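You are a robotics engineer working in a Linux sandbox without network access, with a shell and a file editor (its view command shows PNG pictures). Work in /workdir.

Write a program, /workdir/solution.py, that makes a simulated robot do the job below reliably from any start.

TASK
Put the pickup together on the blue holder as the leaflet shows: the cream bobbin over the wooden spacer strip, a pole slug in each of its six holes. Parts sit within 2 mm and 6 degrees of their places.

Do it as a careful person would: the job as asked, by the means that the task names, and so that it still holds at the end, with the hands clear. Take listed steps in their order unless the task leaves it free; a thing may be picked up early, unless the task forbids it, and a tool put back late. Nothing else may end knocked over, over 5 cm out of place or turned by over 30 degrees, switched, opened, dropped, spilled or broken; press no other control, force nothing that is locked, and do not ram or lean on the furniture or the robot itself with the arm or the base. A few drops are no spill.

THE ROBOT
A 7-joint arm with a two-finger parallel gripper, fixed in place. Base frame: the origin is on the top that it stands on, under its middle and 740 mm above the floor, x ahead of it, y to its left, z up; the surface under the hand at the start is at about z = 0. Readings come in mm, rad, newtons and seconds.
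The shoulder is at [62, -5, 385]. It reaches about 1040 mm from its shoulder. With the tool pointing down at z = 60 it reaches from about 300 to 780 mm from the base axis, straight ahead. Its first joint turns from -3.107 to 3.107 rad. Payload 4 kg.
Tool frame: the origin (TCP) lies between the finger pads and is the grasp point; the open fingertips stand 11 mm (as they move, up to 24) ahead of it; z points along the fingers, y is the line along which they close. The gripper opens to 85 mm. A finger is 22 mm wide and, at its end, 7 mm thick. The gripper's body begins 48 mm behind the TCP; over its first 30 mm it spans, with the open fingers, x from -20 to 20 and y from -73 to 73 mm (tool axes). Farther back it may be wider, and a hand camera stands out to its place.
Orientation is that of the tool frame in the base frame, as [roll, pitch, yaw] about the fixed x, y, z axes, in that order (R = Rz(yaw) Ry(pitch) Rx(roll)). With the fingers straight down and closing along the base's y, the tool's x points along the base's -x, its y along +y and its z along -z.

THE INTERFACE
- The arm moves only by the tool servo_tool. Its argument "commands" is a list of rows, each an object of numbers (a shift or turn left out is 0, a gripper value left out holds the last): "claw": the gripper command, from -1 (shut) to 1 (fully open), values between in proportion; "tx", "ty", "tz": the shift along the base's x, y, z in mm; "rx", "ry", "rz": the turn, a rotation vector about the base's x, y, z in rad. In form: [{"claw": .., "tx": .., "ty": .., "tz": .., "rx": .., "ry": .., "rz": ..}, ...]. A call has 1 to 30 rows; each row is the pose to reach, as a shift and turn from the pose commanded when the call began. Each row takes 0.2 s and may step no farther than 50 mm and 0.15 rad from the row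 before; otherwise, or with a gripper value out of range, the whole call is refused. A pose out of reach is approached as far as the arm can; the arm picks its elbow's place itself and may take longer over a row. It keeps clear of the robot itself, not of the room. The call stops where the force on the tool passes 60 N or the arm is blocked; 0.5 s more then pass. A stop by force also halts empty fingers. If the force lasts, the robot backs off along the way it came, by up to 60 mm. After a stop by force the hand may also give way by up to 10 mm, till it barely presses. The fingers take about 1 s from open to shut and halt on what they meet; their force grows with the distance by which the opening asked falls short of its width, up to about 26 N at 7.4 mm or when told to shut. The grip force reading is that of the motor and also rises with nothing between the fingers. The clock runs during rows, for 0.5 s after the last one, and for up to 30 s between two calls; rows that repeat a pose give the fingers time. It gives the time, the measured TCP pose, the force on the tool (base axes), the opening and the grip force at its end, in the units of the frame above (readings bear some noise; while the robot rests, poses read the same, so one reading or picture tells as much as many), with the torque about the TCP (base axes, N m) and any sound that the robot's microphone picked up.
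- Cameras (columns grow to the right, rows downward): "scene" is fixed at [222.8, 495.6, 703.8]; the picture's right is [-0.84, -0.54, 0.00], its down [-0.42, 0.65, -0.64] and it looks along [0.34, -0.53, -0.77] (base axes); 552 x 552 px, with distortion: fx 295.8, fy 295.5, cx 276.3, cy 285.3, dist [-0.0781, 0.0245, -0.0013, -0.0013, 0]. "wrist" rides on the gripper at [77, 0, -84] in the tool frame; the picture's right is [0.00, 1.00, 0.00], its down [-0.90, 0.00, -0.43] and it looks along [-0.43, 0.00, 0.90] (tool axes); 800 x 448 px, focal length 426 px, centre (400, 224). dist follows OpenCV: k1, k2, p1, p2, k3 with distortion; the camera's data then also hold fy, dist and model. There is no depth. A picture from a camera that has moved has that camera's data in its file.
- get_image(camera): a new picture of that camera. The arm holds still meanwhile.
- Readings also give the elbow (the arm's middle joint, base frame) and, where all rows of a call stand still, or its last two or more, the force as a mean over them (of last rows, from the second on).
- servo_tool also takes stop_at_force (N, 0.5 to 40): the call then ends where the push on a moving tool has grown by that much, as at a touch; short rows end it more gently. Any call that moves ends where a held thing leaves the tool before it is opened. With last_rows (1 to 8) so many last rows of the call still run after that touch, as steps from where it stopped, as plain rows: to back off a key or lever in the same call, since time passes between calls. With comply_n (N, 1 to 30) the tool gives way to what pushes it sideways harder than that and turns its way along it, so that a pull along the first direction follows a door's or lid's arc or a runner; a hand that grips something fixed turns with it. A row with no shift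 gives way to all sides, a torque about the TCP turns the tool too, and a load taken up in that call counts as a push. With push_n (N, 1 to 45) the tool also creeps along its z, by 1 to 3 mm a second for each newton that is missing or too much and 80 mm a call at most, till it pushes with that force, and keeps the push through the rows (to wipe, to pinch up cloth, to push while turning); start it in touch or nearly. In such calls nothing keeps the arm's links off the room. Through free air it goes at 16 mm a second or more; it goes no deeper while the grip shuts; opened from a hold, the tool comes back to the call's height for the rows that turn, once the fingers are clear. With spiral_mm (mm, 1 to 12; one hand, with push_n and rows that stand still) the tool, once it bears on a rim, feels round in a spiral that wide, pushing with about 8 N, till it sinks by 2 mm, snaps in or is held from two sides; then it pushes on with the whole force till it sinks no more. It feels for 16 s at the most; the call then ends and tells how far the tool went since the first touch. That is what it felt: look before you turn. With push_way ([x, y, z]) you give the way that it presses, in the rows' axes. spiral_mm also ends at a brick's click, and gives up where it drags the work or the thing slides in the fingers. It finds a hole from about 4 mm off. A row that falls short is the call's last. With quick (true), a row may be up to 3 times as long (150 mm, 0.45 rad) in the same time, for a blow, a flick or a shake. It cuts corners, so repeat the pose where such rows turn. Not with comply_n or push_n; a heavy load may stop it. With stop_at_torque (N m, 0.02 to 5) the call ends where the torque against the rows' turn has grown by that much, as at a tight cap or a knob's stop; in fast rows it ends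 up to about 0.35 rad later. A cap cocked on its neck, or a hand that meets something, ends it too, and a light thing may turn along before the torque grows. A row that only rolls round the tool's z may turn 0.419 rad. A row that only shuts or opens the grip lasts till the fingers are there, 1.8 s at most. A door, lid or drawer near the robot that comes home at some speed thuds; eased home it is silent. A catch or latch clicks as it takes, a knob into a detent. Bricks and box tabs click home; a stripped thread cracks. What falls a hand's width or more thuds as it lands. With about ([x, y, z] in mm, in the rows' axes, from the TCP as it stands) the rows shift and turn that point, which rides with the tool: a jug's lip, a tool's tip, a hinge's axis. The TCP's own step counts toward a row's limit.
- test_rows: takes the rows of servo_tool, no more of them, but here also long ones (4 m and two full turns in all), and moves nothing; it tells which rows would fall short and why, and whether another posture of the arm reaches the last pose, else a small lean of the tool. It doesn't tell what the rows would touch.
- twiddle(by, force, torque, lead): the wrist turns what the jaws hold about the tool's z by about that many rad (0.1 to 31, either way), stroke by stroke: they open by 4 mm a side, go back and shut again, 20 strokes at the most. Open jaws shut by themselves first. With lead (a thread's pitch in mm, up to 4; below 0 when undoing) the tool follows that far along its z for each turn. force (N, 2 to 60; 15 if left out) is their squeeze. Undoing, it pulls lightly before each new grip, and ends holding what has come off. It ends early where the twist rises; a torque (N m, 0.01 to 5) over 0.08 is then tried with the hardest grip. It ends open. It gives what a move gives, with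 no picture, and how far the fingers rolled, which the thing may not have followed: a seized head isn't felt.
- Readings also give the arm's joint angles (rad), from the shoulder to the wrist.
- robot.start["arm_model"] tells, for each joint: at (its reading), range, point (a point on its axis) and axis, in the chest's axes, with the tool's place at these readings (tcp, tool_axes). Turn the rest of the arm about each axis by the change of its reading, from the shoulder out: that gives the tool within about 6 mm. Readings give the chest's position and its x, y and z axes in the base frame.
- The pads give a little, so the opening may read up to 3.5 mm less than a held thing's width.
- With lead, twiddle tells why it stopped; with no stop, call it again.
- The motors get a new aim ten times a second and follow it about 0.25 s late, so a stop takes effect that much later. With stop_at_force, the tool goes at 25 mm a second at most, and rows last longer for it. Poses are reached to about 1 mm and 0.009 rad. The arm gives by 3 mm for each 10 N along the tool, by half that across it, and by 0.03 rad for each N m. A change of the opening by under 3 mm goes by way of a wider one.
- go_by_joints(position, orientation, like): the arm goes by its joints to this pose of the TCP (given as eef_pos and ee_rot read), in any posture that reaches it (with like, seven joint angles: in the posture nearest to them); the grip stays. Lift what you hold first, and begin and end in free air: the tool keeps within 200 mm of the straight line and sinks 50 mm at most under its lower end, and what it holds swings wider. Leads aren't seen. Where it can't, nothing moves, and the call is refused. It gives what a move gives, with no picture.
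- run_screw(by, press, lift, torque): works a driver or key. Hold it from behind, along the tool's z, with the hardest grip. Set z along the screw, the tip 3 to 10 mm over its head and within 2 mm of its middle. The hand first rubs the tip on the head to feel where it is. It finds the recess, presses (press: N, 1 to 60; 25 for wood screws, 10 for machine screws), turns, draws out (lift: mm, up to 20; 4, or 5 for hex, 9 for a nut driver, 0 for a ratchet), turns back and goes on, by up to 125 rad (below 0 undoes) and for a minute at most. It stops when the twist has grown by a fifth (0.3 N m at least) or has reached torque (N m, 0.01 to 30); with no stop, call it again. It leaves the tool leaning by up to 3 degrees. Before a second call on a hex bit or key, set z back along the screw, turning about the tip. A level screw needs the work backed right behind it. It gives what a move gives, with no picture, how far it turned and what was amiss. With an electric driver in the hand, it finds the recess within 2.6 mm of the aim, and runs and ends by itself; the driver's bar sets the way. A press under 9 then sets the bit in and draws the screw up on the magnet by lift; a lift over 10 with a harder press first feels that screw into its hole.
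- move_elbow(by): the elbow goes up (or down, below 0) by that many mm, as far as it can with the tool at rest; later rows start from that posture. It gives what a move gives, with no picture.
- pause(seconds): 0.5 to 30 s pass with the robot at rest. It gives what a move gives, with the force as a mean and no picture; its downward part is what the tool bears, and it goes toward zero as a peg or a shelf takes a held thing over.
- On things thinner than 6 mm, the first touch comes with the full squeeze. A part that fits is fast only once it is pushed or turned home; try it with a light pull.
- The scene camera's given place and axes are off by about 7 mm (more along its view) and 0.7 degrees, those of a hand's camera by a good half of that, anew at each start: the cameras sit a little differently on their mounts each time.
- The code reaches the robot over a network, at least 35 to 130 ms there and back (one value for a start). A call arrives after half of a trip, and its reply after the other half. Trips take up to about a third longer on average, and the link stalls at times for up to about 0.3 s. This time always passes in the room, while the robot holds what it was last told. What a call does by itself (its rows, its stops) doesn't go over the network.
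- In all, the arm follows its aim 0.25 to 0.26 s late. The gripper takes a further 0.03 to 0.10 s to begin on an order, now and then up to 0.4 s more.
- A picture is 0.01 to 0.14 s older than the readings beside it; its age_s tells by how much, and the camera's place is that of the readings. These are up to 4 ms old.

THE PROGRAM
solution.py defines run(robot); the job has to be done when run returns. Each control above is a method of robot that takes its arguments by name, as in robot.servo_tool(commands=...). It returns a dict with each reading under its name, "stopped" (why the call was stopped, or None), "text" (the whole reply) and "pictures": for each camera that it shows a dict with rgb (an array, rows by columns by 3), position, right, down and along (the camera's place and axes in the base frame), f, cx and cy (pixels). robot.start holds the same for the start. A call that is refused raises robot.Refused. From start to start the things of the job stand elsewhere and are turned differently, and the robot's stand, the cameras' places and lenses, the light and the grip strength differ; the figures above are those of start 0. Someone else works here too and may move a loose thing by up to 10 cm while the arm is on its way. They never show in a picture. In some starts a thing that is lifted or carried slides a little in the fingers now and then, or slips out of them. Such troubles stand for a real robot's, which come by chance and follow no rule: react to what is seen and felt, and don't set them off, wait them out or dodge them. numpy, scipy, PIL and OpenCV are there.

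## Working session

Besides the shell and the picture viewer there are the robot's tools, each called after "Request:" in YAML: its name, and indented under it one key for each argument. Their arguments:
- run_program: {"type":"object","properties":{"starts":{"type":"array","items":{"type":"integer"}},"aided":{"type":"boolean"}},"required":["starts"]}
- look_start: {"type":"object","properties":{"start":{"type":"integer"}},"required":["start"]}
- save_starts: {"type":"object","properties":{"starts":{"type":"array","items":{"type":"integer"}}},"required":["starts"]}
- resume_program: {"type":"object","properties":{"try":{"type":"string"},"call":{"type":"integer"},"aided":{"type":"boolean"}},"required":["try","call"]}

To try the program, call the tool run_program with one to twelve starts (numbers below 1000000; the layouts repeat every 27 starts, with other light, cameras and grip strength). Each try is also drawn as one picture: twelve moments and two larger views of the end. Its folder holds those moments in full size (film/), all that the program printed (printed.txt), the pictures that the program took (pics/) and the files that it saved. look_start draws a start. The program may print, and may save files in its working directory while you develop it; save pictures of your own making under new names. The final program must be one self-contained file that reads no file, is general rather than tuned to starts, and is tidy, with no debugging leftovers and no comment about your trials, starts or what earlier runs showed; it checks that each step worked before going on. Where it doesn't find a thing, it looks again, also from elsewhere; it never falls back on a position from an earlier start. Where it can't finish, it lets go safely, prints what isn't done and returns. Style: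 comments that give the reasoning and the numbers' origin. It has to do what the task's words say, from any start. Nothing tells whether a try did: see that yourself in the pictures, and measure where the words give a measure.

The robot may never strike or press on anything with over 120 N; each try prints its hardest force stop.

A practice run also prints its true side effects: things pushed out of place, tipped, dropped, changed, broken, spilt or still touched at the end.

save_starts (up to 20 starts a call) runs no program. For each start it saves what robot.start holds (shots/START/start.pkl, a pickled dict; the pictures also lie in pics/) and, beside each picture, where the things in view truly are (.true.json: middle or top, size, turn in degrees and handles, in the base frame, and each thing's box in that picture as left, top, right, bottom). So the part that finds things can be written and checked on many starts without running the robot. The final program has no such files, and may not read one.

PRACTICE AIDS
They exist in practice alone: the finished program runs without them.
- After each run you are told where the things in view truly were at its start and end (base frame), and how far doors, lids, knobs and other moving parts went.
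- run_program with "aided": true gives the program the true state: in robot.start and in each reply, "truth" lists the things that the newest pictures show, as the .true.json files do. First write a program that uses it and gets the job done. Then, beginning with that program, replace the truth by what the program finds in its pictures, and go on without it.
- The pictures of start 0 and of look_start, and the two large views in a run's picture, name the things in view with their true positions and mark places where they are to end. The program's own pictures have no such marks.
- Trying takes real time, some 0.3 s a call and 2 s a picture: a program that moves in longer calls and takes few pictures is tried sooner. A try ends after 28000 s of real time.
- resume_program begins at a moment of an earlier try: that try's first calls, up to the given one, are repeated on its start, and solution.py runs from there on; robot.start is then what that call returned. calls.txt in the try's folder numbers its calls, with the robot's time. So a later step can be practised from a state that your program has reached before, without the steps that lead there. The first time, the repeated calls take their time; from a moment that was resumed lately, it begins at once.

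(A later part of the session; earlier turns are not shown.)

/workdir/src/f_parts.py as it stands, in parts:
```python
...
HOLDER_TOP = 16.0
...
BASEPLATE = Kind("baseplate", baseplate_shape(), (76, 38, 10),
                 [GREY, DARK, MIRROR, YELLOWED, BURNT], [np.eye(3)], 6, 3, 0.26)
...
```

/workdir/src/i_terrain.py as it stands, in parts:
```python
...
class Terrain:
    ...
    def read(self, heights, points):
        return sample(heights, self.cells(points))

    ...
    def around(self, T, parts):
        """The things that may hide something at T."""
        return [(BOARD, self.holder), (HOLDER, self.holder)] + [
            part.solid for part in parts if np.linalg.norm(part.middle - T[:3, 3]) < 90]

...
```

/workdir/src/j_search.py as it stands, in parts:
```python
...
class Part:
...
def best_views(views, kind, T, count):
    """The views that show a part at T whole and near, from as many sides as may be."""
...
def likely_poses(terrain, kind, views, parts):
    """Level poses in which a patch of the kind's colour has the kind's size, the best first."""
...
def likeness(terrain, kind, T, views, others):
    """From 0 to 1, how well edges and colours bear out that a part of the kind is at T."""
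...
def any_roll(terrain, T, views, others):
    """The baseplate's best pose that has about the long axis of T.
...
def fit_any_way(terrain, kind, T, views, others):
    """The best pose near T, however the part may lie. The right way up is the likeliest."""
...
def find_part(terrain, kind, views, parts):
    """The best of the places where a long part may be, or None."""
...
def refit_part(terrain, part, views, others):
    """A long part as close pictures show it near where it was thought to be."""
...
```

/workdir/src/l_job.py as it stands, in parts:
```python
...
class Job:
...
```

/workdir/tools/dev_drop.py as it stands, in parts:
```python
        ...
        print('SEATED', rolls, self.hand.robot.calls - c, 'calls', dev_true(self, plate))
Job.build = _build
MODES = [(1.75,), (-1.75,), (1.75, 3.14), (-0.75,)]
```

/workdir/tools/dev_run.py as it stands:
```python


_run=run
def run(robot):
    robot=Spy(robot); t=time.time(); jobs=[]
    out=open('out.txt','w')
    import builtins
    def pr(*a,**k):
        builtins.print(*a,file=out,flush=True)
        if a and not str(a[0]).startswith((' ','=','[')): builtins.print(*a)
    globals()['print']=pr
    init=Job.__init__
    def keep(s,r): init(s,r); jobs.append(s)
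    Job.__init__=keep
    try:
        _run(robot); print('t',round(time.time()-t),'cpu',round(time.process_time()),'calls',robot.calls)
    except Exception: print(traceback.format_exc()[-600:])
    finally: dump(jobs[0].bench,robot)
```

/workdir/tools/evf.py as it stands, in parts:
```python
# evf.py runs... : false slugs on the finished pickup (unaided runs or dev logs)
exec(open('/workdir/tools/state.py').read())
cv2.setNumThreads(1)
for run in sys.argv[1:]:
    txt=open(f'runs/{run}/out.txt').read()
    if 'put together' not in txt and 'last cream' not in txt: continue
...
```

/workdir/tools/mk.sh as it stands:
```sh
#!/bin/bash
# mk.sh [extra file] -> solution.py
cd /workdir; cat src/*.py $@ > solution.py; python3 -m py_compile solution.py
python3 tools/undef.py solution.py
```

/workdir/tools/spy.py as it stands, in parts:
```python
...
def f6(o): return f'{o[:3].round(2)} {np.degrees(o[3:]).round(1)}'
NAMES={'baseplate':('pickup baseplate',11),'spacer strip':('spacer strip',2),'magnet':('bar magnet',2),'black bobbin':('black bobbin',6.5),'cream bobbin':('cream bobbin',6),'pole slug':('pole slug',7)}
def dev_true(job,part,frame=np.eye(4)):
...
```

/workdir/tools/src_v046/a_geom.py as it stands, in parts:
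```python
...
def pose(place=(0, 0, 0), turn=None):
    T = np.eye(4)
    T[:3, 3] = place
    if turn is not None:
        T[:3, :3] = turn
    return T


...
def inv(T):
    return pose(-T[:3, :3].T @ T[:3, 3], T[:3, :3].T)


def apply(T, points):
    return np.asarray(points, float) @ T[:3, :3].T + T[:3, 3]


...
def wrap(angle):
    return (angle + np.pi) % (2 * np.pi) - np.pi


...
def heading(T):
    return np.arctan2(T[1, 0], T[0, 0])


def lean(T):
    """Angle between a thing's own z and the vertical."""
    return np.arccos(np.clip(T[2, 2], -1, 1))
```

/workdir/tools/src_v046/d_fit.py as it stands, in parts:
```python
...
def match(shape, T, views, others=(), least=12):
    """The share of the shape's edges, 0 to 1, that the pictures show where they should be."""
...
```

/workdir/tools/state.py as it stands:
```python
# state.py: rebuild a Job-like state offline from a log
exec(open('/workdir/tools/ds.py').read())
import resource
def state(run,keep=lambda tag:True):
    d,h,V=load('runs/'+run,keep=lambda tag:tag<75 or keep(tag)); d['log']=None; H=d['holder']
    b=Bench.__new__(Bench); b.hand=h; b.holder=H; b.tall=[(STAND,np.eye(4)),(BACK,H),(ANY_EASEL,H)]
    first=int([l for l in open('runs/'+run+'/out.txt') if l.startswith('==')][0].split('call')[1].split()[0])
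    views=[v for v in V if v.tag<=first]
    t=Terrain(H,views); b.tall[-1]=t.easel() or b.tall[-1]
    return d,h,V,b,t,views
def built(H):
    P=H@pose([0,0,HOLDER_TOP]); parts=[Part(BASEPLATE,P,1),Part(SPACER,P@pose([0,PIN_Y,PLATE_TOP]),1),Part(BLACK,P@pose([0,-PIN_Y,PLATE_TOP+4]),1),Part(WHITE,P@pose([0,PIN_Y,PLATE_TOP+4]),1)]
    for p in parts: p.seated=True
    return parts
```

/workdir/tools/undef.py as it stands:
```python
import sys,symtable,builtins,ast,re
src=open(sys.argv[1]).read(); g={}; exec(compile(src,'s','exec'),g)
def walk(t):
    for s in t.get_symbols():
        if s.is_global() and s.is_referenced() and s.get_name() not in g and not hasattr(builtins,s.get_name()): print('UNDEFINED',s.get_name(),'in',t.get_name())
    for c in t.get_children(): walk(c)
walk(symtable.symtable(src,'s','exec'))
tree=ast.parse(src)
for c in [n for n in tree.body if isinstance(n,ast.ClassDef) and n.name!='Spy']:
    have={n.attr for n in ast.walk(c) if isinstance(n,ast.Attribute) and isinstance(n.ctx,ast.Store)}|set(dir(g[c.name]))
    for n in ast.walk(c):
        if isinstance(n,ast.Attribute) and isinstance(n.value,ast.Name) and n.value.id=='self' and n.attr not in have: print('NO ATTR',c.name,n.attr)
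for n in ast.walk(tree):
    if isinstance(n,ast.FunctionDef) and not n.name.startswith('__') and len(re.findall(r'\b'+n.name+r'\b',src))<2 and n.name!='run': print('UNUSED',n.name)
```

```bash
cd /workdir && cat > tools/evbp.py <<'E'
# evbp.py run : baseplate on a dev log: survey find, best false, close refits
exec(open('/workdir/tools/state.py').read())
import re
cv2.setNumThreads(1); K=BASEPLATE; name='pickup baseplate'
def truth(W):
    L=[x for v in W for x in v.truth if x['name']==name]
    return L[0] if L else None
def err(p,tr): return f"e {np.linalg.norm(apply(p.pose,[0,0,11])-tr['centre']):.1f} a {abs(np.degrees(lean(p.pose))-tr['tilt']):.0f} y {abs(np.degrees(wrap(heading(p.pose)-np.radians(tr['yaw'])))):.0f}"
run=sys.argv[1]; txt=open(f'runs/{run}/out.txt').read()
marks=[int(m) for m in re.findall(r'== baseplate call (\d+)',txt)]
d,h,V,b,t,views=state(run,lambda tag:any(n<tag<n+14 for n in marks)); t0=time.time()
p=find_part(t,K,views,[]); tr=truth(views); line=f'{run} tilt {tr["tilt"]:2d} '
if p is None: print(line,'NONE'); sys.exit()
line+=f'{p.score:.2f} {err(p,tr)} {time.time()-t0:.0f}s'
best=(0,None)
for T in list(likely_poses(t,K,views,[p]))[:6]:
    nv=best_views(views,K,T,5); o=t.around(T,[p]); F=fit_any_way(t,K,T,nv,o)
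    if match(K.shape,F,nv,o)>0.12: F=any_roll(t,F,nv,o)
    best=max(best,(likeness(t,K,F,nv,o),F),key=lambda f:f[0])
if best[1] is not None: line+=f' | false {best[0]:.2f} lean {np.degrees(lean(best[1])):.0f} '+str(apply(inv(t.holder),apply(best[1],K.middle)).round().astype(int).tolist()).replace(' ','')
W=[v for v in V if v.tag>marks[0]][:3]; tr2=truth(W)
if tr2 and np.linalg.norm(np.subtract(tr2['centre'],tr['centre']))<2 and all(np.linalg.norm(v.eye-p.middle)<240 for v in W):
    q=refit_part(t,p,W,t.around(p.pose,[])); line+=f' | close {q.score:.2f} {err(q,tr2)}'
W=[v for v in V if v.tag>marks[-1]][:3]; tr2=truth(W)
if tr2 and tr2['centre'][2]>33:
    s=Part(K,t.holder@pose([0,0,HOLDER_TOP]),1); q=refit_part(t,s,W,t.around(s.pose,[])); line+=f' | seat {q.score:.2f} {err(q,tr2)}'
print(line,flush=True)
E
rm -rf /tmp/src_ev; cp -r src /tmp/src_ev
(ls -d runs/033_* runs/044_* runs/042_start{204,255,280,233} runs/043_start{289,296,262} runs/032_* runs/034_* | xargs -n1 basename | SRC=/tmp/src_ev xargs -P2 -n1 timeout 300 nice python3 tools/evbp.py > /tmp/evbp.txt 2>&1 &) 
sed -i 's/^MODES = .*/MODES = [(1.75, 3.14), (-1.75,)]/' tools/dev_drop.py
python3 - <<'E'
s=open('/workdir/tools/dev_drop.py').read()
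if 'searches = 2' not in s:
    s=s.replace("Job.build = _build","Job.build = _build\n_fetch = Job.fetch\ndef _short(self, *a):\n    if self.searches: raise RuntimeError('searches = 2')\n    return _fetch(self, *a)\nJob.fetch = _short")
open('/workdir/tools/dev_drop.py','w').write(s)
E
tools/mk.sh tools/spy.py tools/dev_drop.py tools/dev_run.py | grep -v "in top"
```

```text
(no output)
```

Request:
run_program:
  starts: [7,16,18]
  aided: true

```text
start 7: the program ran to its end; ended at 436 s after 273 calls; force stops 0; side effects: none; picture: runs/049_start7/film.png
truly, at the start (base frame, mm): pickup baseplate middle [568.0, 406.0, 20.0], turned 88.0 degrees; bar magnet middle [491.0, 502.0, 8.0], turned 121.0 degrees; spacer strip middle [610.0, 331.0, 19.0], turned 180.0 degrees; black bobbin middle [520.0, 230.0, 6.0], turned 135.0 degrees; cream bobbin middle [332.0, 512.0, 6.0], turned -9.0 degrees; pole slug middle [534.0, 342.0, 16.0], turned -88.0 degrees; pole slug middle [481.0, 349.0, 16.0], turned -113.0 degrees; pole slug middle [452.0, 316.0, 16.0], turned 91.0 degrees; tailpiece middle [503.0, 160.0, 7.0], turned 164.0 degrees; string box middle [405.0, 172.0, 9.0], turned -177.0 degrees; knob box middle [405.0, 250.0, 11.0], turned 176.0 degrees; thumbwheel middle [510.0, 60.0, 25.0], turned 180.0 degrees; saddle bridge middle [583.0, 190.0, 7.0], turned -177.0 degrees; pick tin middle [405.0, 96.0, 9.0], turned 178.0 degrees; dome knob middle [583.0, 90.0, 9.0], turned -180.0 degrees; thumbwheel middle [510.0, 20.0, 25.0], turned 180.0 degrees
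truly, at the end (base frame, mm): pickup baseplate middle [370.0, 319.0, 28.0], turned 0.0 degrees; bar magnet middle [491.0, 502.0, 8.0], turned 121.0 degrees; spacer strip middle [610.0, 331.0, 19.0], turned -180.0 degrees; cream bobbin middle [332.0, 512.0, 6.0], turned -9.0 degrees; pole slug middle [320.0, 331.0, 16.0], turned 167.0 degrees; pole slug middle [534.0, 342.0, 16.0], turned -88.0 degrees; pole slug middle [481.0, 349.0, 16.0], turned -113.0 degrees; pole slug middle [452.0, 316.0, 16.0], turned 91.0 degrees; pole slug middle [356.0, 381.0, 16.0], turned -103.0 degrees; pickup holder middle [470.0, 395.0, 20.0], turned -180.0 degrees; pickup parts board middle [470.0, 395.0, 9.0], turned -180.0 degrees; knob box middle [405.0, 250.0, 11.0], turned 176.0 degrees; string box middle [405.0, 172.0, 9.0], turned -177.0 degrees; tailpiece middle [503.0, 160.0, 7.0], turned 164.0 degrees; green mailer left inner wall middle [296.0, 175.0, 2.0], turned to -0.0 degrees (shut 90.0, open 0.0); green mailer left front ear middle [217.0, 256.0, 2.0], turned to -0.0 degrees (shut 90.0, open 0.0)
truly, parts that move: green mailer left front ear turns from 90 (shut) to 0 (open) degrees: -0 at the start, -0 to -0 on the way, -0 at the end; green mailer left inner wall turns from 90 (shut) to 0 (open) degrees: -0 at the start, -0 to -0 on the way, -0 at the end; green mailer left wall top turns from 90 (shut) to 0 (open) degrees: -0 at the start, -0 to -0 on the way, -0 at the end; green mailer left outer wall turns from 90 (shut) to 0 (open) degrees: -0 at the start, -0 to -0 on the way, -0 at the end; green mailer front wall turns from 90 (shut) to 0 (open) degrees: 0 at the start, 0 to 0 on the way, 0 at the end; green mailer left back ear turns from 90 (shut) to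 0 (open) degrees: 0 at the start, 0 to 0 on the way, 0 at the end; green mailer back wall turns from 90 (shut) to 0 (open) degrees: -0 at the start, -0 to -0 on the way, -0 at the end; green mailer right front ear turns from 90 (shut) to 0 (open) degrees: -0 at the start, -0 to -0 on the way, -0 at the end
TIP 1.75 True
TIP 3.14 True
baseplate: it wasn't found
Stopped: searches = 2.
Not in place: baseplate, spacer strip, magnet, black bobbin, cream bobbin, pole slug, pole slug, pole slug, pole slug, pole slug, pole slug.
t 894 cpu 200 calls 273

start 16: the program ran to its end; ended at 447 s after 261 calls; force stops 0; side effects: none; picture: runs/049_start16/film.png
truly, at the start (base frame, mm): pickup baseplate middle [565.0, 498.0, 11.0], turned -180.0 degrees; bar magnet middle [512.0, 248.0, 2.0], turned -75.0 degrees; spacer strip middle [660.0, 331.0, 19.0], turned -180.0 degrees; black bobbin middle [658.0, 442.0, 15.0], turned 168.0 degrees; cream bobbin middle [358.0, 491.0, 13.0], turned -162.0 degrees; pole slug middle [614.0, 307.0, 16.0], turned -5.0 degrees; pole slug middle [566.0, 265.0, 7.0], turned 41.0 degrees; thumbwheel middle [560.0, 60.0, 25.0], turned 180.0 degrees; thumbwheel middle [560.0, 20.0, 25.0], turned 180.0 degrees; switch tip middle [560.0, -20.0, 23.0], turned -180.0 degrees; thumbwheel block middle [560.0, 20.0, 15.0], turned -180.0 degrees; pick tin middle [455.0, 96.0, 9.0], turned 178.0 degrees; dome knob middle [633.0, 32.0, 9.0], turned -180.0 degrees; dome knob middle [633.0, 90.0, 9.0], turned -180.0 degrees; string box middle [455.0, 172.0, 9.0], turned -177.0 degrees; dome knob middle [633.0, -26.0, 9.0], turned -180.0 degrees
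truly, at the end (base frame, mm): pickup baseplate middle [520.0, 395.0, 36.0], turned -180.0 degrees; bar magnet middle [512.0, 248.0, 2.0], turned -75.0 degrees; black bobbin middle [658.0, 442.0, 15.0], turned 168.0 degrees; cream bobbin middle [358.0, 491.0, 13.0], turned -162.0 degrees; pole slug middle [415.0, 381.0, 16.0], turned 44.0 degrees; pickup holder middle [520.0, 395.0, 20.0], turned -180.0 degrees; pickup parts board middle [520.0, 395.0, 9.0], turned -180.0 degrees; knob box middle [455.0, 250.0, 11.0], turned 176.0 degrees; string box middle [455.0, 172.0, 9.0], turned -177.0 degrees; tailpiece middle [570.0, 190.0, 7.0], turned 177.0 degrees; saddle bridge middle [633.0, 190.0, 7.0], turned -177.0 degrees; green mailer left inner wall middle [346.0, 175.0, 2.0], turned to -0.0 degrees (shut 90.0, open 0.0); green mailer left front ear middle [267.0, 256.0, 2.0], turned to -0.0 degrees (shut 90.0, open 0.0); green mailer left wall top middle [313.0, 175.0, 2.0], turned to -0.0 degrees (shut 90.0, open 0.0); pick tin middle [455.0, 96.0, 9.0], turned 178.0 degrees; green mailer left outer wall middle [279.0, 175.0, 2.0], turned to -0.0 degrees (shut 90.0, open 0.0)
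truly, parts that move: green mailer left front ear turns from 90 (shut) to 0 (open) degrees: -0 at the start, -0 to -0 on the way, -0 at the end; green mailer left inner wall turns from 90 (shut) to 0 (open) degrees: -0 at the start, -0 to -0 on the way, -0 at the end; green mailer left wall top turns from 90 (shut) to 0 (open) degrees: -0 at the start, -0 to -0 on the way, -0 at the end; green mailer left outer wall turns from 90 (shut) to 0 (open) degrees: -0 at the start, -0 to -0 on the way, -0 at the end; green mailer left back ear turns from 90 (shut) to 0 (open) degrees: 0 at the start, 0 to 0 on the way, 0 at the end; green mailer front wall turns from 90 (shut) to 0 (open) degrees: 0 at the start, 0 to 0 on the way, 0 at the end; green mailer back wall turns from 90 (shut) to 0 (open) degrees: -0 at the start, -0 to -0 on the way, -0 at the end; green mailer right front ear turns from 90 (shut) to 0 (open) degrees: -0 at the start, -0 to -0 on the way, -0 at the end
TIP 1.75 True
TIP 3.14 True
baseplate: it isn't under the fingers
baseplate: the fingers met something beside it
SEATED (1.75, 3.14) 126 calls T:[-0.8  0.4 -0.3] tilt 0
TIP -1.75 False
SEATED (-1.75,) 18 calls T:[-0.8  0.2 -0.3] tilt 0
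Not in place: spacer strip, magnet, black bobbin, cream bobbin, pole slug, pole slug, pole slug, pole slug, pole slug, pole slug.
t 891 cpu 166 calls 261

start 18: the program ran to its end; ended at 458 s after 304 calls; force stops 0; side effects: none; picture: runs/049_start18/film.png
truly, at the start (base frame, mm): pickup baseplate middle [706.0, -32.0, 20.0], turned -32.0 degrees; bar magnet middle [627.0, 53.0, 11.0], turned 49.0 degrees; spacer strip middle [665.0, -197.0, 19.0], turned 135.0 degrees; black bobbin middle [407.0, 158.0, 6.0], turned 175.0 degrees; cream bobbin middle [581.0, -162.0, 13.0], turned -98.0 degrees; pole slug middle [515.0, -17.0, 16.0], turned 104.0 degrees; pole slug middle [423.0, -55.0, 7.0], turned 49.0 degrees; pole slug middle [521.0, 7.0, 16.0], turned -73.0 degrees; thumbwheel middle [403.0, -318.0, 25.0], turned 135.0 degrees; thumbwheel middle [375.0, -346.0, 25.0], turned 135.0 degrees; switch tip middle [347.0, -375.0, 23.0], turned 135.0 degrees; dome knob middle [476.0, -348.0, 9.0], turned 135.0 degrees; thumbwheel block middle [375.0, -346.0, 15.0], turned 135.0 degrees; dome knob middle [435.0, -389.0, 9.0], turned 135.0 degrees; dome knob middle [394.0, -430.0, 9.0], turned 135.0 degrees; pick tin middle [354.0, -218.0, 9.0], turned 133.0 degrees
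truly, at the end (base frame, mm): pickup baseplate middle [612.0, -53.0, 36.0], turned 135.0 degrees; bar magnet middle [627.0, 53.0, 11.0], turned 49.0 degrees; black bobbin middle [407.0, 158.0, 6.0], turned 175.0 degrees; cream bobbin middle [581.0, -162.0, 13.0], turned -98.0 degrees; pole slug middle [516.0, -17.0, 16.0], turned 104.0 degrees; pole slug middle [417.0, -60.0, 2.0], turned 132.0 degrees; pole slug middle [564.0, 113.0, 16.0], turned -46.0 degrees; pole slug middle [573.0, 149.0, 7.0], turned 86.0 degrees; pole slug middle [521.0, 7.0, 16.0], turned -73.0 degrees; knob box middle [463.0, -109.0, 11.0], turned 131.0 degrees; pickup holder middle [612.0, -53.0, 20.0], turned 135.0 degrees; pickup parts board middle [612.0, -53.0, 9.0], turned 135.0 degrees; string box middle [408.0, -165.0, 9.0], turned 138.0 degrees; tailpiece middle [502.0, -233.0, 7.0], turned 132.0 degrees; green mailer left inner wall middle [333.0, -85.0, 2.0], turned to -0.0 degrees (shut 90.0, open 0.0); saddle bridge middle [547.0, -278.0, 7.0], turned 138.0 degrees
truly, parts that move: green mailer left front ear turns from 90 (shut) to 0 (open) degrees: -0 at the start, -0 to -0 on the way, -0 at the end; green mailer left inner wall turns from 90 (shut) to 0 (open) degrees: -0 at the start, -0 to -0 on the way, -0 at the end; green mailer left wall top turns from 90 (shut) to 0 (open) degrees: -0 at the start, -0 to -0 on the way, -0 at the end; green mailer left outer wall turns from 90 (shut) to 0 (open) degrees: -0 at the start, -0 to -0 on the way, -0 at the end; green mailer left back ear turns from 90 (shut) to 0 (open) degrees: 0 at the start, 0 to 0 on the way, 0 at the end; green mailer front wall turns from 90 (shut) to 0 (open) degrees: 0 at the start, 0 to 0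 on the way, 0 at the end; green mailer back wall turns from 90 (shut) to 0 (open) degrees: -0 at the start, -0 to -0 on the way, -0 at the end; green mailer right front ear turns from 90 (shut) to 0 (open) degrees: -0 at the start, -0 to -0 on the way, -0 at the end
TIP 1.75 False
TIP 3.14 False
SEATED (1.75, 3.14) 60 calls T:[0.1 0.9 0.2] tilt 0
TIP -1.75 True
baseplate: it isn't under the fingers
baseplate: the fingers met something beside it
SEATED (-1.75,) 149 calls T:[0.3 0.  0.2] tilt 0
Not in place: spacer strip, magnet, black bobbin, cream bobbin, pole slug, pole slug, pole slug, pole slug, pole slug, pole slug.
t 858 cpu 126 calls 304
```

```bash
cd /workdir; cat /tmp/evbp.txt; ps aux | grep -c evbp; ls runs | tail -20
```

```text
032_start108 tilt  6 0.68 e 0.2 a 1 y 0 6s | false 0.27 lean 164 [281,-56,12] | close 0.67 e 0.3 a 0 y 0 | seat 0.68 e 0.6 a 0 y 0
032_start110 tilt  0 0.58 e 0.4 a 0 y 0 3s | false 0.21 lean 139 [-51,198,12] | close 0.62 e 0.3 a 0 y 0 | seat 0.62 e 0.9 a 0 y 0
032_start109 tilt  3 0.45 e 0.9 a 4 y 0 41s | false 0.18 lean 108 [-254,-50,13] | close 0.50 e 0.8 a 0 y 0 | seat 0.50 e 0.6 a 0 y 0
032_start111 tilt  0 0.68 e 0.4 a 0 y 0 3s | false 0.22 lean 141 [-51,201,14] | close 0.55 e 0.5 a 0 y 0 | seat 0.63 e 0.5 a 0 y 0
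032_start112 tilt  3 0.70 e 0.8 a 1 y 0 5s | false 0.18 lean 161 [-44,210,11] | close 0.63 e 0.6 a 0 y 0 | seat 0.74 e 0.4 a 0 y 0
032_start114 tilt  0 0.60 e 0.3 a 0 y 0 9s | false 0.18 lean 137 [-50,205,12] | close 0.52 e 0.4 a 0 y 0 | seat 0.62 e 0.5 a 0 y 0
032_start113 tilt  0 0.54 e 1.1 a 1 y 0 39s | false 0.15 lean 180 [-80,144,7] | close 0.44 e 6.9 a 179 y 180 | seat 0.44 e 1.2 a 0 y 0
032_start115 tilt  0 0.64 e 0.4 a 0 y 0 3s | false 0.20 lean 137 [-298,-3,9] | close 0.73 e 0.3 a 0 y 0 | seat 0.62 e 0.6 a 0 y 0
032_start116 tilt 34 0.67 e 0.5 a 1 y 0 5s | false 0.19 lean 164 [-57,196,10] | close 0.66 e 0.5 a 2 y 0 | seat 0.49 e 0.8 a 0 y 0
033_start117 tilt  0 0.75 e 1.4 a 1 y 0 3s | false 0.17 lean 110 [-86,120,11] | close 0.61 e 1.0 a 0 y 0 | seat 0.38 e 0.6 a 0 y 0
033_start119 tilt  0 0.71 e 0.5 a 0 y 0 11s | false 0.23 lean 114 [-44,197,11] | close 0.62 e 0.5 a 0 y 0 | seat 0.61 e 0.8 a 0 y 0
033_start118 tilt  0 0.52 e 1.0 a 1 y 0 117s | false 0.21 lean 162 [258,-39,12] | close 0.62 e 0.9 a 0 y 0 | seat 0.42 e 0.7 a 0 y 0
033_start120 tilt  6 0.64 e 0.3 a 0 y 0 8s | false 0.23 lean 125 [-54,193,12] | close 0.61 e 0.5 a 0 y 0 | seat 0.59 e 0.8 a 0 y 0
033_start121 tilt  6 0.67 e 0.5 a 0 y 0 5s | false 0.20 lean 151 [-54,194,14] | close 0.53 e 0.2 a 0 y 0 | seat 0.38 e 0.7 a 0 y 0
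033_start123 tilt  0 0.64 e 0.3 a 1 y 0 3s | false 0.18 lean 142 [-52,193,14] | close 0.62 e 0.5 a 0 y 0 | seat 0.51 e 0.8 a 3 y 0
033_start122 tilt  8 0.37 e 1.8 a 0 y 1 52s | false 0.23 lean 144 [-48,200,10] | close 0.39 e 0.7 a 0 y 1 | seat 0.44 e 4.1 a 180 y 0
033_start124 tilt  3 0.62 e 0.2 a 2 y 0 9s | false 0.22 lean 134 [-51,202,10] | close 0.62 e 0.9 a 0 y 0 | seat 0.54 e 0.8 a 0 y 0
033_start125 tilt  3 0.59 e 0.7 a 0 y 1 3s | false 0.20 lean 138 [-49,200,14] | close 0.55 e 0.6 a 0 y 1 | seat 0.61 e 0.5 a 0 y 0
034_start126 tilt  0 0.59 e 0.8 a 1 y 0 43s | false 0.18 lean 151 [-303,-90,11] | close 0.40 e 1.3 a 0 y 0 | seat 0.59 e 0.9 a 0 y 0
034_start127 tilt  0 0.69 e 0.6 a 0 y 0 7s | false 0.25 lean 130 [177,128,19] | close 0.52 e 0.4 a 0 y 0 | seat 0.40 e 0.4 a 0 y 0
034_start129 tilt  0 0.60 e 0.4 a 0 y 0 3s | false 0.23 lean 126 [-54,194,14] | close 0.57 e 0.4 a 0 y 0 | seat 0.64 e 0.4 a 0 y 0
034_start128 tilt  6 0.44 e 1.0 a 0 y 0 74s | false 0.22 lean 162 [279,-49,10] | close 0.48 e 0.7 a 1 y 0 | seat 0.58 e 1.3 a 0 y 0
034_start130 tilt  0 0.64 e 1.9 a 1 y 0 9s | false 0.23 lean 143 [-51,203,15] | close 0.58 e 1.2 a 0 y 0 | seat 0.58 e 1.2 a 0 y 0
034_start131 tilt  6 0.60 e 0.5 a 0 y 0 15s | false 0.19 lean 103 [-276,30,11] | close 0.56 e 0.3 a 0 y 0 | seat 0.54 e 0.4 a 0 y 0
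034_start132 tilt  0 0.67 e 0.4 a 0 y 0 3s | false 0.20 lean 164 [-24,-69,21] | close 0.58 e 0.5 a 0 y 0 | seat 0.62 e 0.9 a 0 y 0
034_start133 tilt  0 0.60 e 0.5 a 0 y 0 3s | false 0.18 lean 115 [-44,192,14] | close 0.62 e 0.5 a 0 y 0 | seat 0.56 e 0.6 a 0 y 0
034_start134 tilt  0 0.67 e 0.7 a 1 y 0 3s | false 0.25 lean 138 [-51,197,11] | close 0.55 e 0.8 a 0 y 0 | seat 0.57 e 0.7 a 0 y 0
042_start233 tilt  3 0.63 e 0.7 a 0 y 1 3s | false 0.18 lean 137 [-267,-39,11] | close 0.56 e 1.2 a 0 y 1 | seat 0.65 e 0.3 a 0 y 0
042_start204 tilt  0 0.56 e 0.2 a 0 y 0 9s | false 0.15 lean 141 [-52,196,14] | close 0.46 e 0.4 a 0 y 0 | seat 0.55 e 0.5 a 0 y 0
042_start280 tilt  0 0.70 e 0.7 a 1 y 0 3s | false 0.22 lean 150 [76,-84,24] | close 0.62 e 0.6 a 0 y 0 | seat 0.42 e 0.7 a 0 y 0
042_start255 tilt  6 0.60 e 0.7 a 0 y 0 11s | false 0.26 lean 150 [289,49,12] | close 0.58 e 0.5 a 0 y 0 | seat 0.36 e 0.5 a 0 y 0
043_start262 tilt  0 0.69 e 0.6 a 0 y 0 3s | false 0.24 lean 127 [177,126,20] | close 0.59 e 0.7 a 0 y 0 | seat 0.60 e 0.7 a 0 y 0
043_start289 tilt  0 0.58 e 0.5 a 0 y 0 14s | false 0.19 lean 150 [177,122,14] | seat 0.37 e 0.5 a 0 y 1
043_start296 tilt  0 0.62 e 0.8 a 0 y 0 3s | false 0.20 lean 138 [-51,198,10] | close 0.47 e 0.5 a 0 y 0 | seat 0.55 e 0.3 a 0 y 0
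044_start229 tilt  6 0.69 e 0.2 a 0 y 0 6s | false 0.26 lean 148 [-110,-11,25] | close 0.63 e 0.3 a 0 y 0 | seat 0.55 e 0.8 a 0 y 0
044_start238 tilt  0 0.68 e 0.6 a 0 y 0 3s | false 0.21 lean 114 [-44,198,10] | close 0.57 e 0.4 a 0 y 0 | seat 0.39 e 0.7 a 0 y 0
6
046_start1032
046_start1033
046_start1034
046_start1035
046_start1036
046_start1037
047_start1038
047_start1039
047_start1040
047_start1041
047_start1042
047_start1043
047_start1044
047_start1045
047_start1046
048_start7
048_start9
049_start16
049_start18
049_start7
```

```bash
cd /workdir; cat tools/evbp.py; cat tools/final.sh; diff -r /tmp/src_v046 src
```

```text
# evbp.py run : baseplate on a dev log: survey find, best false, close refits
exec(open('/workdir/tools/state.py').read())
import re
cv2.setNumThreads(1); K=BASEPLATE; name='pickup baseplate'
def truth(W):
    L=[x for v in W for x in v.truth if x['name']==name]
    return L[0] if L else None
def err(p,tr): return f"e {np.linalg.norm(apply(p.pose,[0,0,11])-tr['centre']):.1f} a {abs(np.degrees(lean(p.pose))-tr['tilt']):.0f} y {abs(np.degrees(wrap(heading(p.pose)-np.radians(tr['yaw'])))):.0f}"
run=sys.argv[1]; txt=open(f'runs/{run}/out.txt').read()
marks=[int(m) for m in re.findall(r'== baseplate call (\d+)',txt)]
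d,h,V,b,t,views=state(run,lambda tag:any(n<tag<n+14 for n in marks)); t0=time.time()
p=find_part(t,K,views,[]); tr=truth(views); line=f'{run} tilt {tr["tilt"]:2d} '
if p is None: print(line,'NONE'); sys.exit()
line+=f'{p.score:.2f} {err(p,tr)} {time.time()-t0:.0f}s'
best=(0,None)
for T in list(likely_poses(t,K,views,[p]))[:6]:
    nv=best_views(views,K,T,5); o=t.around(T,[p]); F=fit_any_way(t,K,T,nv,o)
    if match(K.shape,F,nv,o)>0.12: F=any_roll(t,F,nv,o)
    best=max(best,(likeness(t,K,F,nv,o),F),key=lambda f:f[0])
if best[1] is not None: line+=f' | false {best[0]:.2f} lean {np.degrees(lean(best[1])):.0f} '+str(apply(inv(t.holder),apply(best[1],K.middle)).round().astype(int).tolist()).replace(' ','')
W=[v for v in V if v.tag>marks[0]][:3]; tr2=truth(W)
if tr2 and np.linalg.norm(np.subtract(tr2['centre'],tr['centre']))<2 and all(np.linalg.norm(v.eye-p.middle)<240 for v in W):
    q=refit_part(t,p,W,t.around(p.pose,[])); line+=f' | close {q.score:.2f} {err(q,tr2)}'
W=[v for v in V if v.tag>marks[-1]][:3]; tr2=truth(W)
if tr2 and tr2['centre'][2]>33:
    s=Part(K,t.holder@pose([0,0,HOLDER_TOP]),1); q=refit_part(t,s,W,t.around(s.pose,[])); line+=f' | seat {q.score:.2f} {err(q,tr2)}'
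print(line,flush=True)
#!/bin/bash
# final.sh -> solution.py without DEV lines
cd /workdir; cat src/*.py | grep -v '# DEV' > solution.py; python3 -m py_compile solution.py
python3 tools/undef.py solution.py
awk 'length>100{print FILENAME": "FNR": "length}' solution.py
diff -r /tmp/src_v046/f_parts.py src/f_parts.py
106a107
> YELLOWED = ((0.02, 0.1), (0.08, 0.2), (-0.8, -0.25))    # or, if it is steep, yellower than shade
117,118c118,119
< BASEPLATE = Kind("baseplate", baseplate_shape(), (76, 38, 10), [GREY, MIRROR, BURNT], [np.eye(3)],
<                  6, 3, 0.26)
---
> BASEPLATE = Kind("baseplate", baseplate_shape(), (76, 38, 10),
>                  [GREY, DARK, MIRROR, YELLOWED, BURNT], [np.eye(3)], 6, 3, 0.26)
diff -r /tmp/src_v046/i_terrain.py src/i_terrain.py
40a41
>         self.foreign = np.zeros(self.SIZE, bool)
157a159,165
> 
>     def note_foreign(self, parts):
>         """Keeps in mind where other things than the parts stand now."""
>         rest = self.clutter > 0
>         for part in parts:
>             rest &= ~self.outline(apply(part.pose, part.kind.shape.skin), 6)
>         self.foreign = ndimage.maximum_filter(ndimage.minimum_filter(rest, 7), 19)
diff -r /tmp/src_v046/j_search.py src/j_search.py
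118c118,120
<     for row, column in peaks(np.max(scores, 0) * ~wide, 8, 14, 0.08):
---
>     # A part that has gone missing is likelier where the bench was bare before.
>     chance = np.where(terrain.foreign[::2, ::2], 0.3, 1) * ~wide
>     for row, column in peaks(np.max(scores, 0) * chance, 8, 14, 0.08):
194a197,232
> def edginess(view):
>     """For each pixel, by how much it shows more of an edge than its surroundings do."""
>     slope = np.linalg.norm(np.dstack(np.gradient(view.image, axis=(0, 1))), axis=2)
>     contrast = slope / (view.image.mean(2) + 0.2)
>     clear = contrast ** 2 / (contrast ** 2 + 0.1 ** 2)
>     return cv2.GaussianBlur(clear, (0, 0), 0.7) - cv2.GaussianBlur(clear, (0, 0), 5)
> 
> 
> def any_roll(terrain, T, views, others):
>     """The baseplate's best pose that has about the long axis of T.
> 
>     A fit gets that axis right, but can take one of the many long edges for the next, and one end
>     for the other. So all rolls are tried, at all places within 12 mm that are near the ground.
>     """
>     shape, middle, tries = BASEPLATE.shape, apply(T, BASEPLATE.middle), []
>     aside = np.arange(-12, 12.1, 0.8)[:, None] * unit(np.cross(UP, T[:3, 0]))
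>     ground = terrain.read(terrain.ground, apply(T, shape.skin[::5]) + aside[::5, None])
>     heights = np.arange(ground.min(), min(ground.max(), ground.min() + 25) + 1.5, 0.9)
>     images = {view: edginess(view) for view in views[:4]}
>     for R in [T[:3, :3] @ turn @ rot_x(k * np.pi / 24) for turn in END_FOR_END for k in range(48)]:
>         start = pose(middle - R @ BASEPLATE.middle, R)
>         rises = heights - apply(start, shape.skin)[:, 2].min()
>         shifts = (aside + rises[:, None, None] * UP).reshape(-1, 3)
>         votes, total = np.zeros(len(shifts)), BASEPLATE.size[0]
>         for view, image in images.items():
>             points, *_, weights = edges_in_view(view, shape, shifted(start, rises.mean() * UP))
>             votes += sample(image, view.project(apply(start, points) + shifts[:, None])[0]) @ weights
>             total += weights.sum()
>         tries.append((votes.max() / total, shifted(start, shifts[votes.argmax()])))
>     starts = [start @ pose([along, 0, 0]) for along in (0, 6, -6)
>               for _, start in sorted(tries, key=lambda found: found[0])[-8:]]
>     _, best = best_fit(shape, starts, views, (4, 3, 2, 1.5), others, judge=merit)[0]
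>     return max(T, polish(shape, best, views[:4], others),
>                key=lambda found: merit(shape, found, views, others))
> 
> 
222a261,262
>         if kind is BASEPLATE and 0.12 < match(kind.shape, T, near, others) < 0.62:
>             T = any_roll(terrain, T, near, others)
370,372c410
<         # Only the keeper bar tells its ends apart.
<         turned = polish(shape, T @ pose(turn=rot_z(np.pi)), views, others)
<         T = max(T, turned, key=lambda found: match(shape, found, views, others))
---
>         T = any_roll(terrain, T, views, others)
diff -r /tmp/src_v046/l_job.py src/l_job.py
37a38
>         self.terrain.note_foreign(self.parts)
```

```bash
cd /workdir; sed -n 150,290p src/j_search.py
```

```text
    edges = (match(kind.shape, T, views, others, 1.5 * kind.size[0])
             * within(sunk(kind.shape, T, others), -np.inf, 2.5, 3))
    if kind is MAGNET and abs(T[2, 2]) > 0.9 and terrain.on_pickup(T[:3, 3]):
        # The empty slot has much the same edges, but mirrors the light from one side at least.
        return np.sqrt(edges) * min((mean_seen(votes, 1, 1) for votes in inner), default=0)
    # A longer thing or a shadow of the same colour goes on beyond the ends.
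    beyond = kind.shape.skin[:, 0].max() + 7
    ends = [mean_seen(colour([(0, y, 0.4) for y in (-0.2, 0, 0.2)], s * beyond), 3, 0.5)
            for s in (1, -1)]
    return edges * min(1, 0.2 + mean_seen(inner, 44)) * (1 - 0.4 * max(ends))


def sunk(shape, T, others):
    """How deep a pose reaches into the bench, or into the others, of which the board is first."""
    skin = apply(T, shape.skin[::5])
    return max(others[0][1][2, 3] - BOARD_TOP - skin[:, 2].min(),
               *(-np.percentile(other.distance(apply(inv(place), skin)), 5)
                 for other, place in others))


def merit(shape, T, views, others):
    """The match, less for a pose in the bench, board or holder, which are known to 0.7 mm.

    The outline of a bar that leans on an edge fits a flatter pose inside that edge just as well.
    """
    return match(shape, T, views, others) - 0.15 * max(sunk(shape, T, others[:2]) - 0.7, 0)


def best_fit(shape, starts, views, reaches, others, spread=None, judge=match):
    """Fits from each start; gives (score, pose) of each, the best first."""
    poses = [fit(shape, start, views, reaches, others, spread=spread) for start in starts]
    return sorted(((judge(shape, T, views, others), T) for T in poses), key=lambda f: -f[0])


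def polish(shape, T, views, others):
    """A fit can catch on a neighbouring edge; starts a little aside get it out of that."""
    steps = np.diag([3, 2.5, 2.5, 0.2, 0.06, 0.06])
    score, T = best_fit(shape, [T], views, (4, 3, 2, 2, 1.5, 1.5), others, judge=merit)[0]
    for _ in range(3):
        starts = [nudge(T, sign * step) for step in steps for sign in (1, -1)]
        better, found = best_fit(shape, starts, views, (4, 3, 2, 1.5), others, judge=merit)[0]
        if better < score + 0.02:
            break
        score, T = best_fit(shape, [found], views, (1.5, 1.5), others, judge=merit)[0]
    return T


def edginess(view):
    """For each pixel, by how much it shows more of an edge than its surroundings do."""
    slope = np.linalg.norm(np.dstack(np.gradient(view.image, axis=(0, 1))), axis=2)
    contrast = slope / (view.image.mean(2) + 0.2)
    clear = contrast ** 2 / (contrast ** 2 + 0.1 ** 2)
    return cv2.GaussianBlur(clear, (0, 0), 0.7) - cv2.GaussianBlur(clear, (0, 0), 5)


def any_roll(terrain, T, views, others):
    """The baseplate's best pose that has about the long axis of T.

    A fit gets that axis right, but can take one of the many long edges for the next, and one end
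    for the other. So all rolls are tried, at all places within 12 mm that are near the ground.
    """
    shape, middle, tries = BASEPLATE.shape, apply(T, BASEPLATE.middle), []
    aside = np.arange(-12, 12.1, 0.8)[:, None] * unit(np.cross(UP, T[:3, 0]))
    ground = terrain.read(terrain.ground, apply(T, shape.skin[::5]) + aside[::5, None])
    heights = np.arange(ground.min(), min(ground.max(), ground.min() + 25) + 1.5, 0.9)
    images = {view: edginess(view) for view in views[:4]}
    for R in [T[:3, :3] @ turn @ rot_x(k * np.pi / 24) for turn in END_FOR_END for k in range(48)]:
        start = pose(middle - R @ BASEPLATE.middle, R)
        rises = heights - apply(start, shape.skin)[:, 2].min()
        shifts = (aside + rises[:, None, None] * UP).reshape(-1, 3)
        votes, total = np.zeros(len(shifts)), BASEPLATE.size[0]
        for view, image in images.items():
            points, *_, weights = edges_in_view(view, shape, shifted(start, rises.mean() * UP))
            votes += sample(image, view.project(apply(start, points) + shifts[:, None])[0]) @ weights
            total += weights.sum()
        tries.append((votes.max() / total, shifted(start, shifts[votes.argmax()])))
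    starts = [start @ pose([along, 0, 0]) for along in (0, 6, -6)
              for _, start in sorted(tries, key=lambda found: found[0])[-8:]]
    _, best = best_fit(shape, starts, views, (4, 3, 2, 1.5), others, judge=merit)[0]
    return max(T, polish(shape, best, views[:4], others),
               key=lambda found: merit(shape, found, views, others))


def fit_any_way(terrain, kind, T, views, others):
    """The best pose near T, however the part may lie. The right way up is the likeliest."""
    def rank(found):
        return found[0] - 0.08 * (Part(kind, found[1], 0).tilt > 1.2)

    shape, tries = kind.shape, []
    for start in attitudes(terrain, kind, T):
        start = fit(shape, start, views[:3], (9, 7, 5), others,
                    spread=[10, 10, 2, 0.005, 0.005, 0.5])
        tries += best_fit(shape, [start], views[:3], (5, 3, 2), others, judge=merit)
        score, best = max(tries, key=rank)
        if len(tries) >= 4 and score > 0.62 and lean(best) < 0.15:
            break
    starts = [found for _, found in sorted(tries, key=rank)[-4:]]
    tries = sorted(best_fit(shape, starts, views, (4, 3, 2, 1.5), others, judge=merit), key=rank)
    if tries[-1][0] > 0.25:
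        polished = [polish(shape, T, views[:4], others) for _, T in tries[-2:]]
        tries = [(merit(shape, T, views, others), T) for T in polished]
    return max(tries, key=rank)[1]


def find_part(terrain, kind, views, parts):
    """The best of the places where a long part may be, or None."""
    best = None
    for T in likely_poses(terrain, kind, views, parts):
        near = best_views(views, kind, T, 5)
        others = terrain.around(T, parts)
        T = fit_any_way(terrain, kind, T, near, others)
        if kind is BASEPLATE and 0.12 < match(kind.shape, T, near, others) < 0.62:
            T = any_roll(terrain, T, near, others)
        part = Part(kind, T, likeness(terrain, kind, T, near, others))
        if part.score > (best.score if best else 0.3):
            best = part
        if part.score > 0.55:
            break
    return best


def slug_poses(foot):
    """A slug over a point of the ground: standing, and lying in any of eight directions."""
    lying = [rot_z(k * np.pi / 8) @ rot_y(np.pi / 2) for k in range(8)]
    return [pose(foot)], [pose(foot + SLUG_RADIUS * UP - R @ SLUG.middle, R) for R in lying]


def slug_likeness(terrain, T, views, others):
    """A slug's sides mirror the ground, but the top of a standing one is a grey spot, and along
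    a lying one runs a grey streak. Unlike other things' edges, these end on all four sides."""
    standing, middle = abs(T[2, 2]) > 0.7, apply(T, SLUG.middle)
    stations, lanes = np.meshgrid([-1, 0, 1], np.linspace(-1.6, 1.6, 5), indexing="ij")
    long, wide, end = (1, 0.5, 5) if standing else (5, 1, 10.5)
    zones = np.array([np.dstack([x + length * stations, y + wide * lanes]) for x, y, length in (
        (0, 0, long), (0, 6, long), (0, -6, long), (end, 0, 1), (-end, 0, 1))])
    votes = [np.zeros((7, 0))]
    for view in views:
        sight = unit(middle - view.eye)
        across = unit(np.cross(sight, T[:3, 0 if standing else 2]))
        if standing:
            points = middle + 7.2 * UP + zones @ [np.cross(across, sight), across]
```

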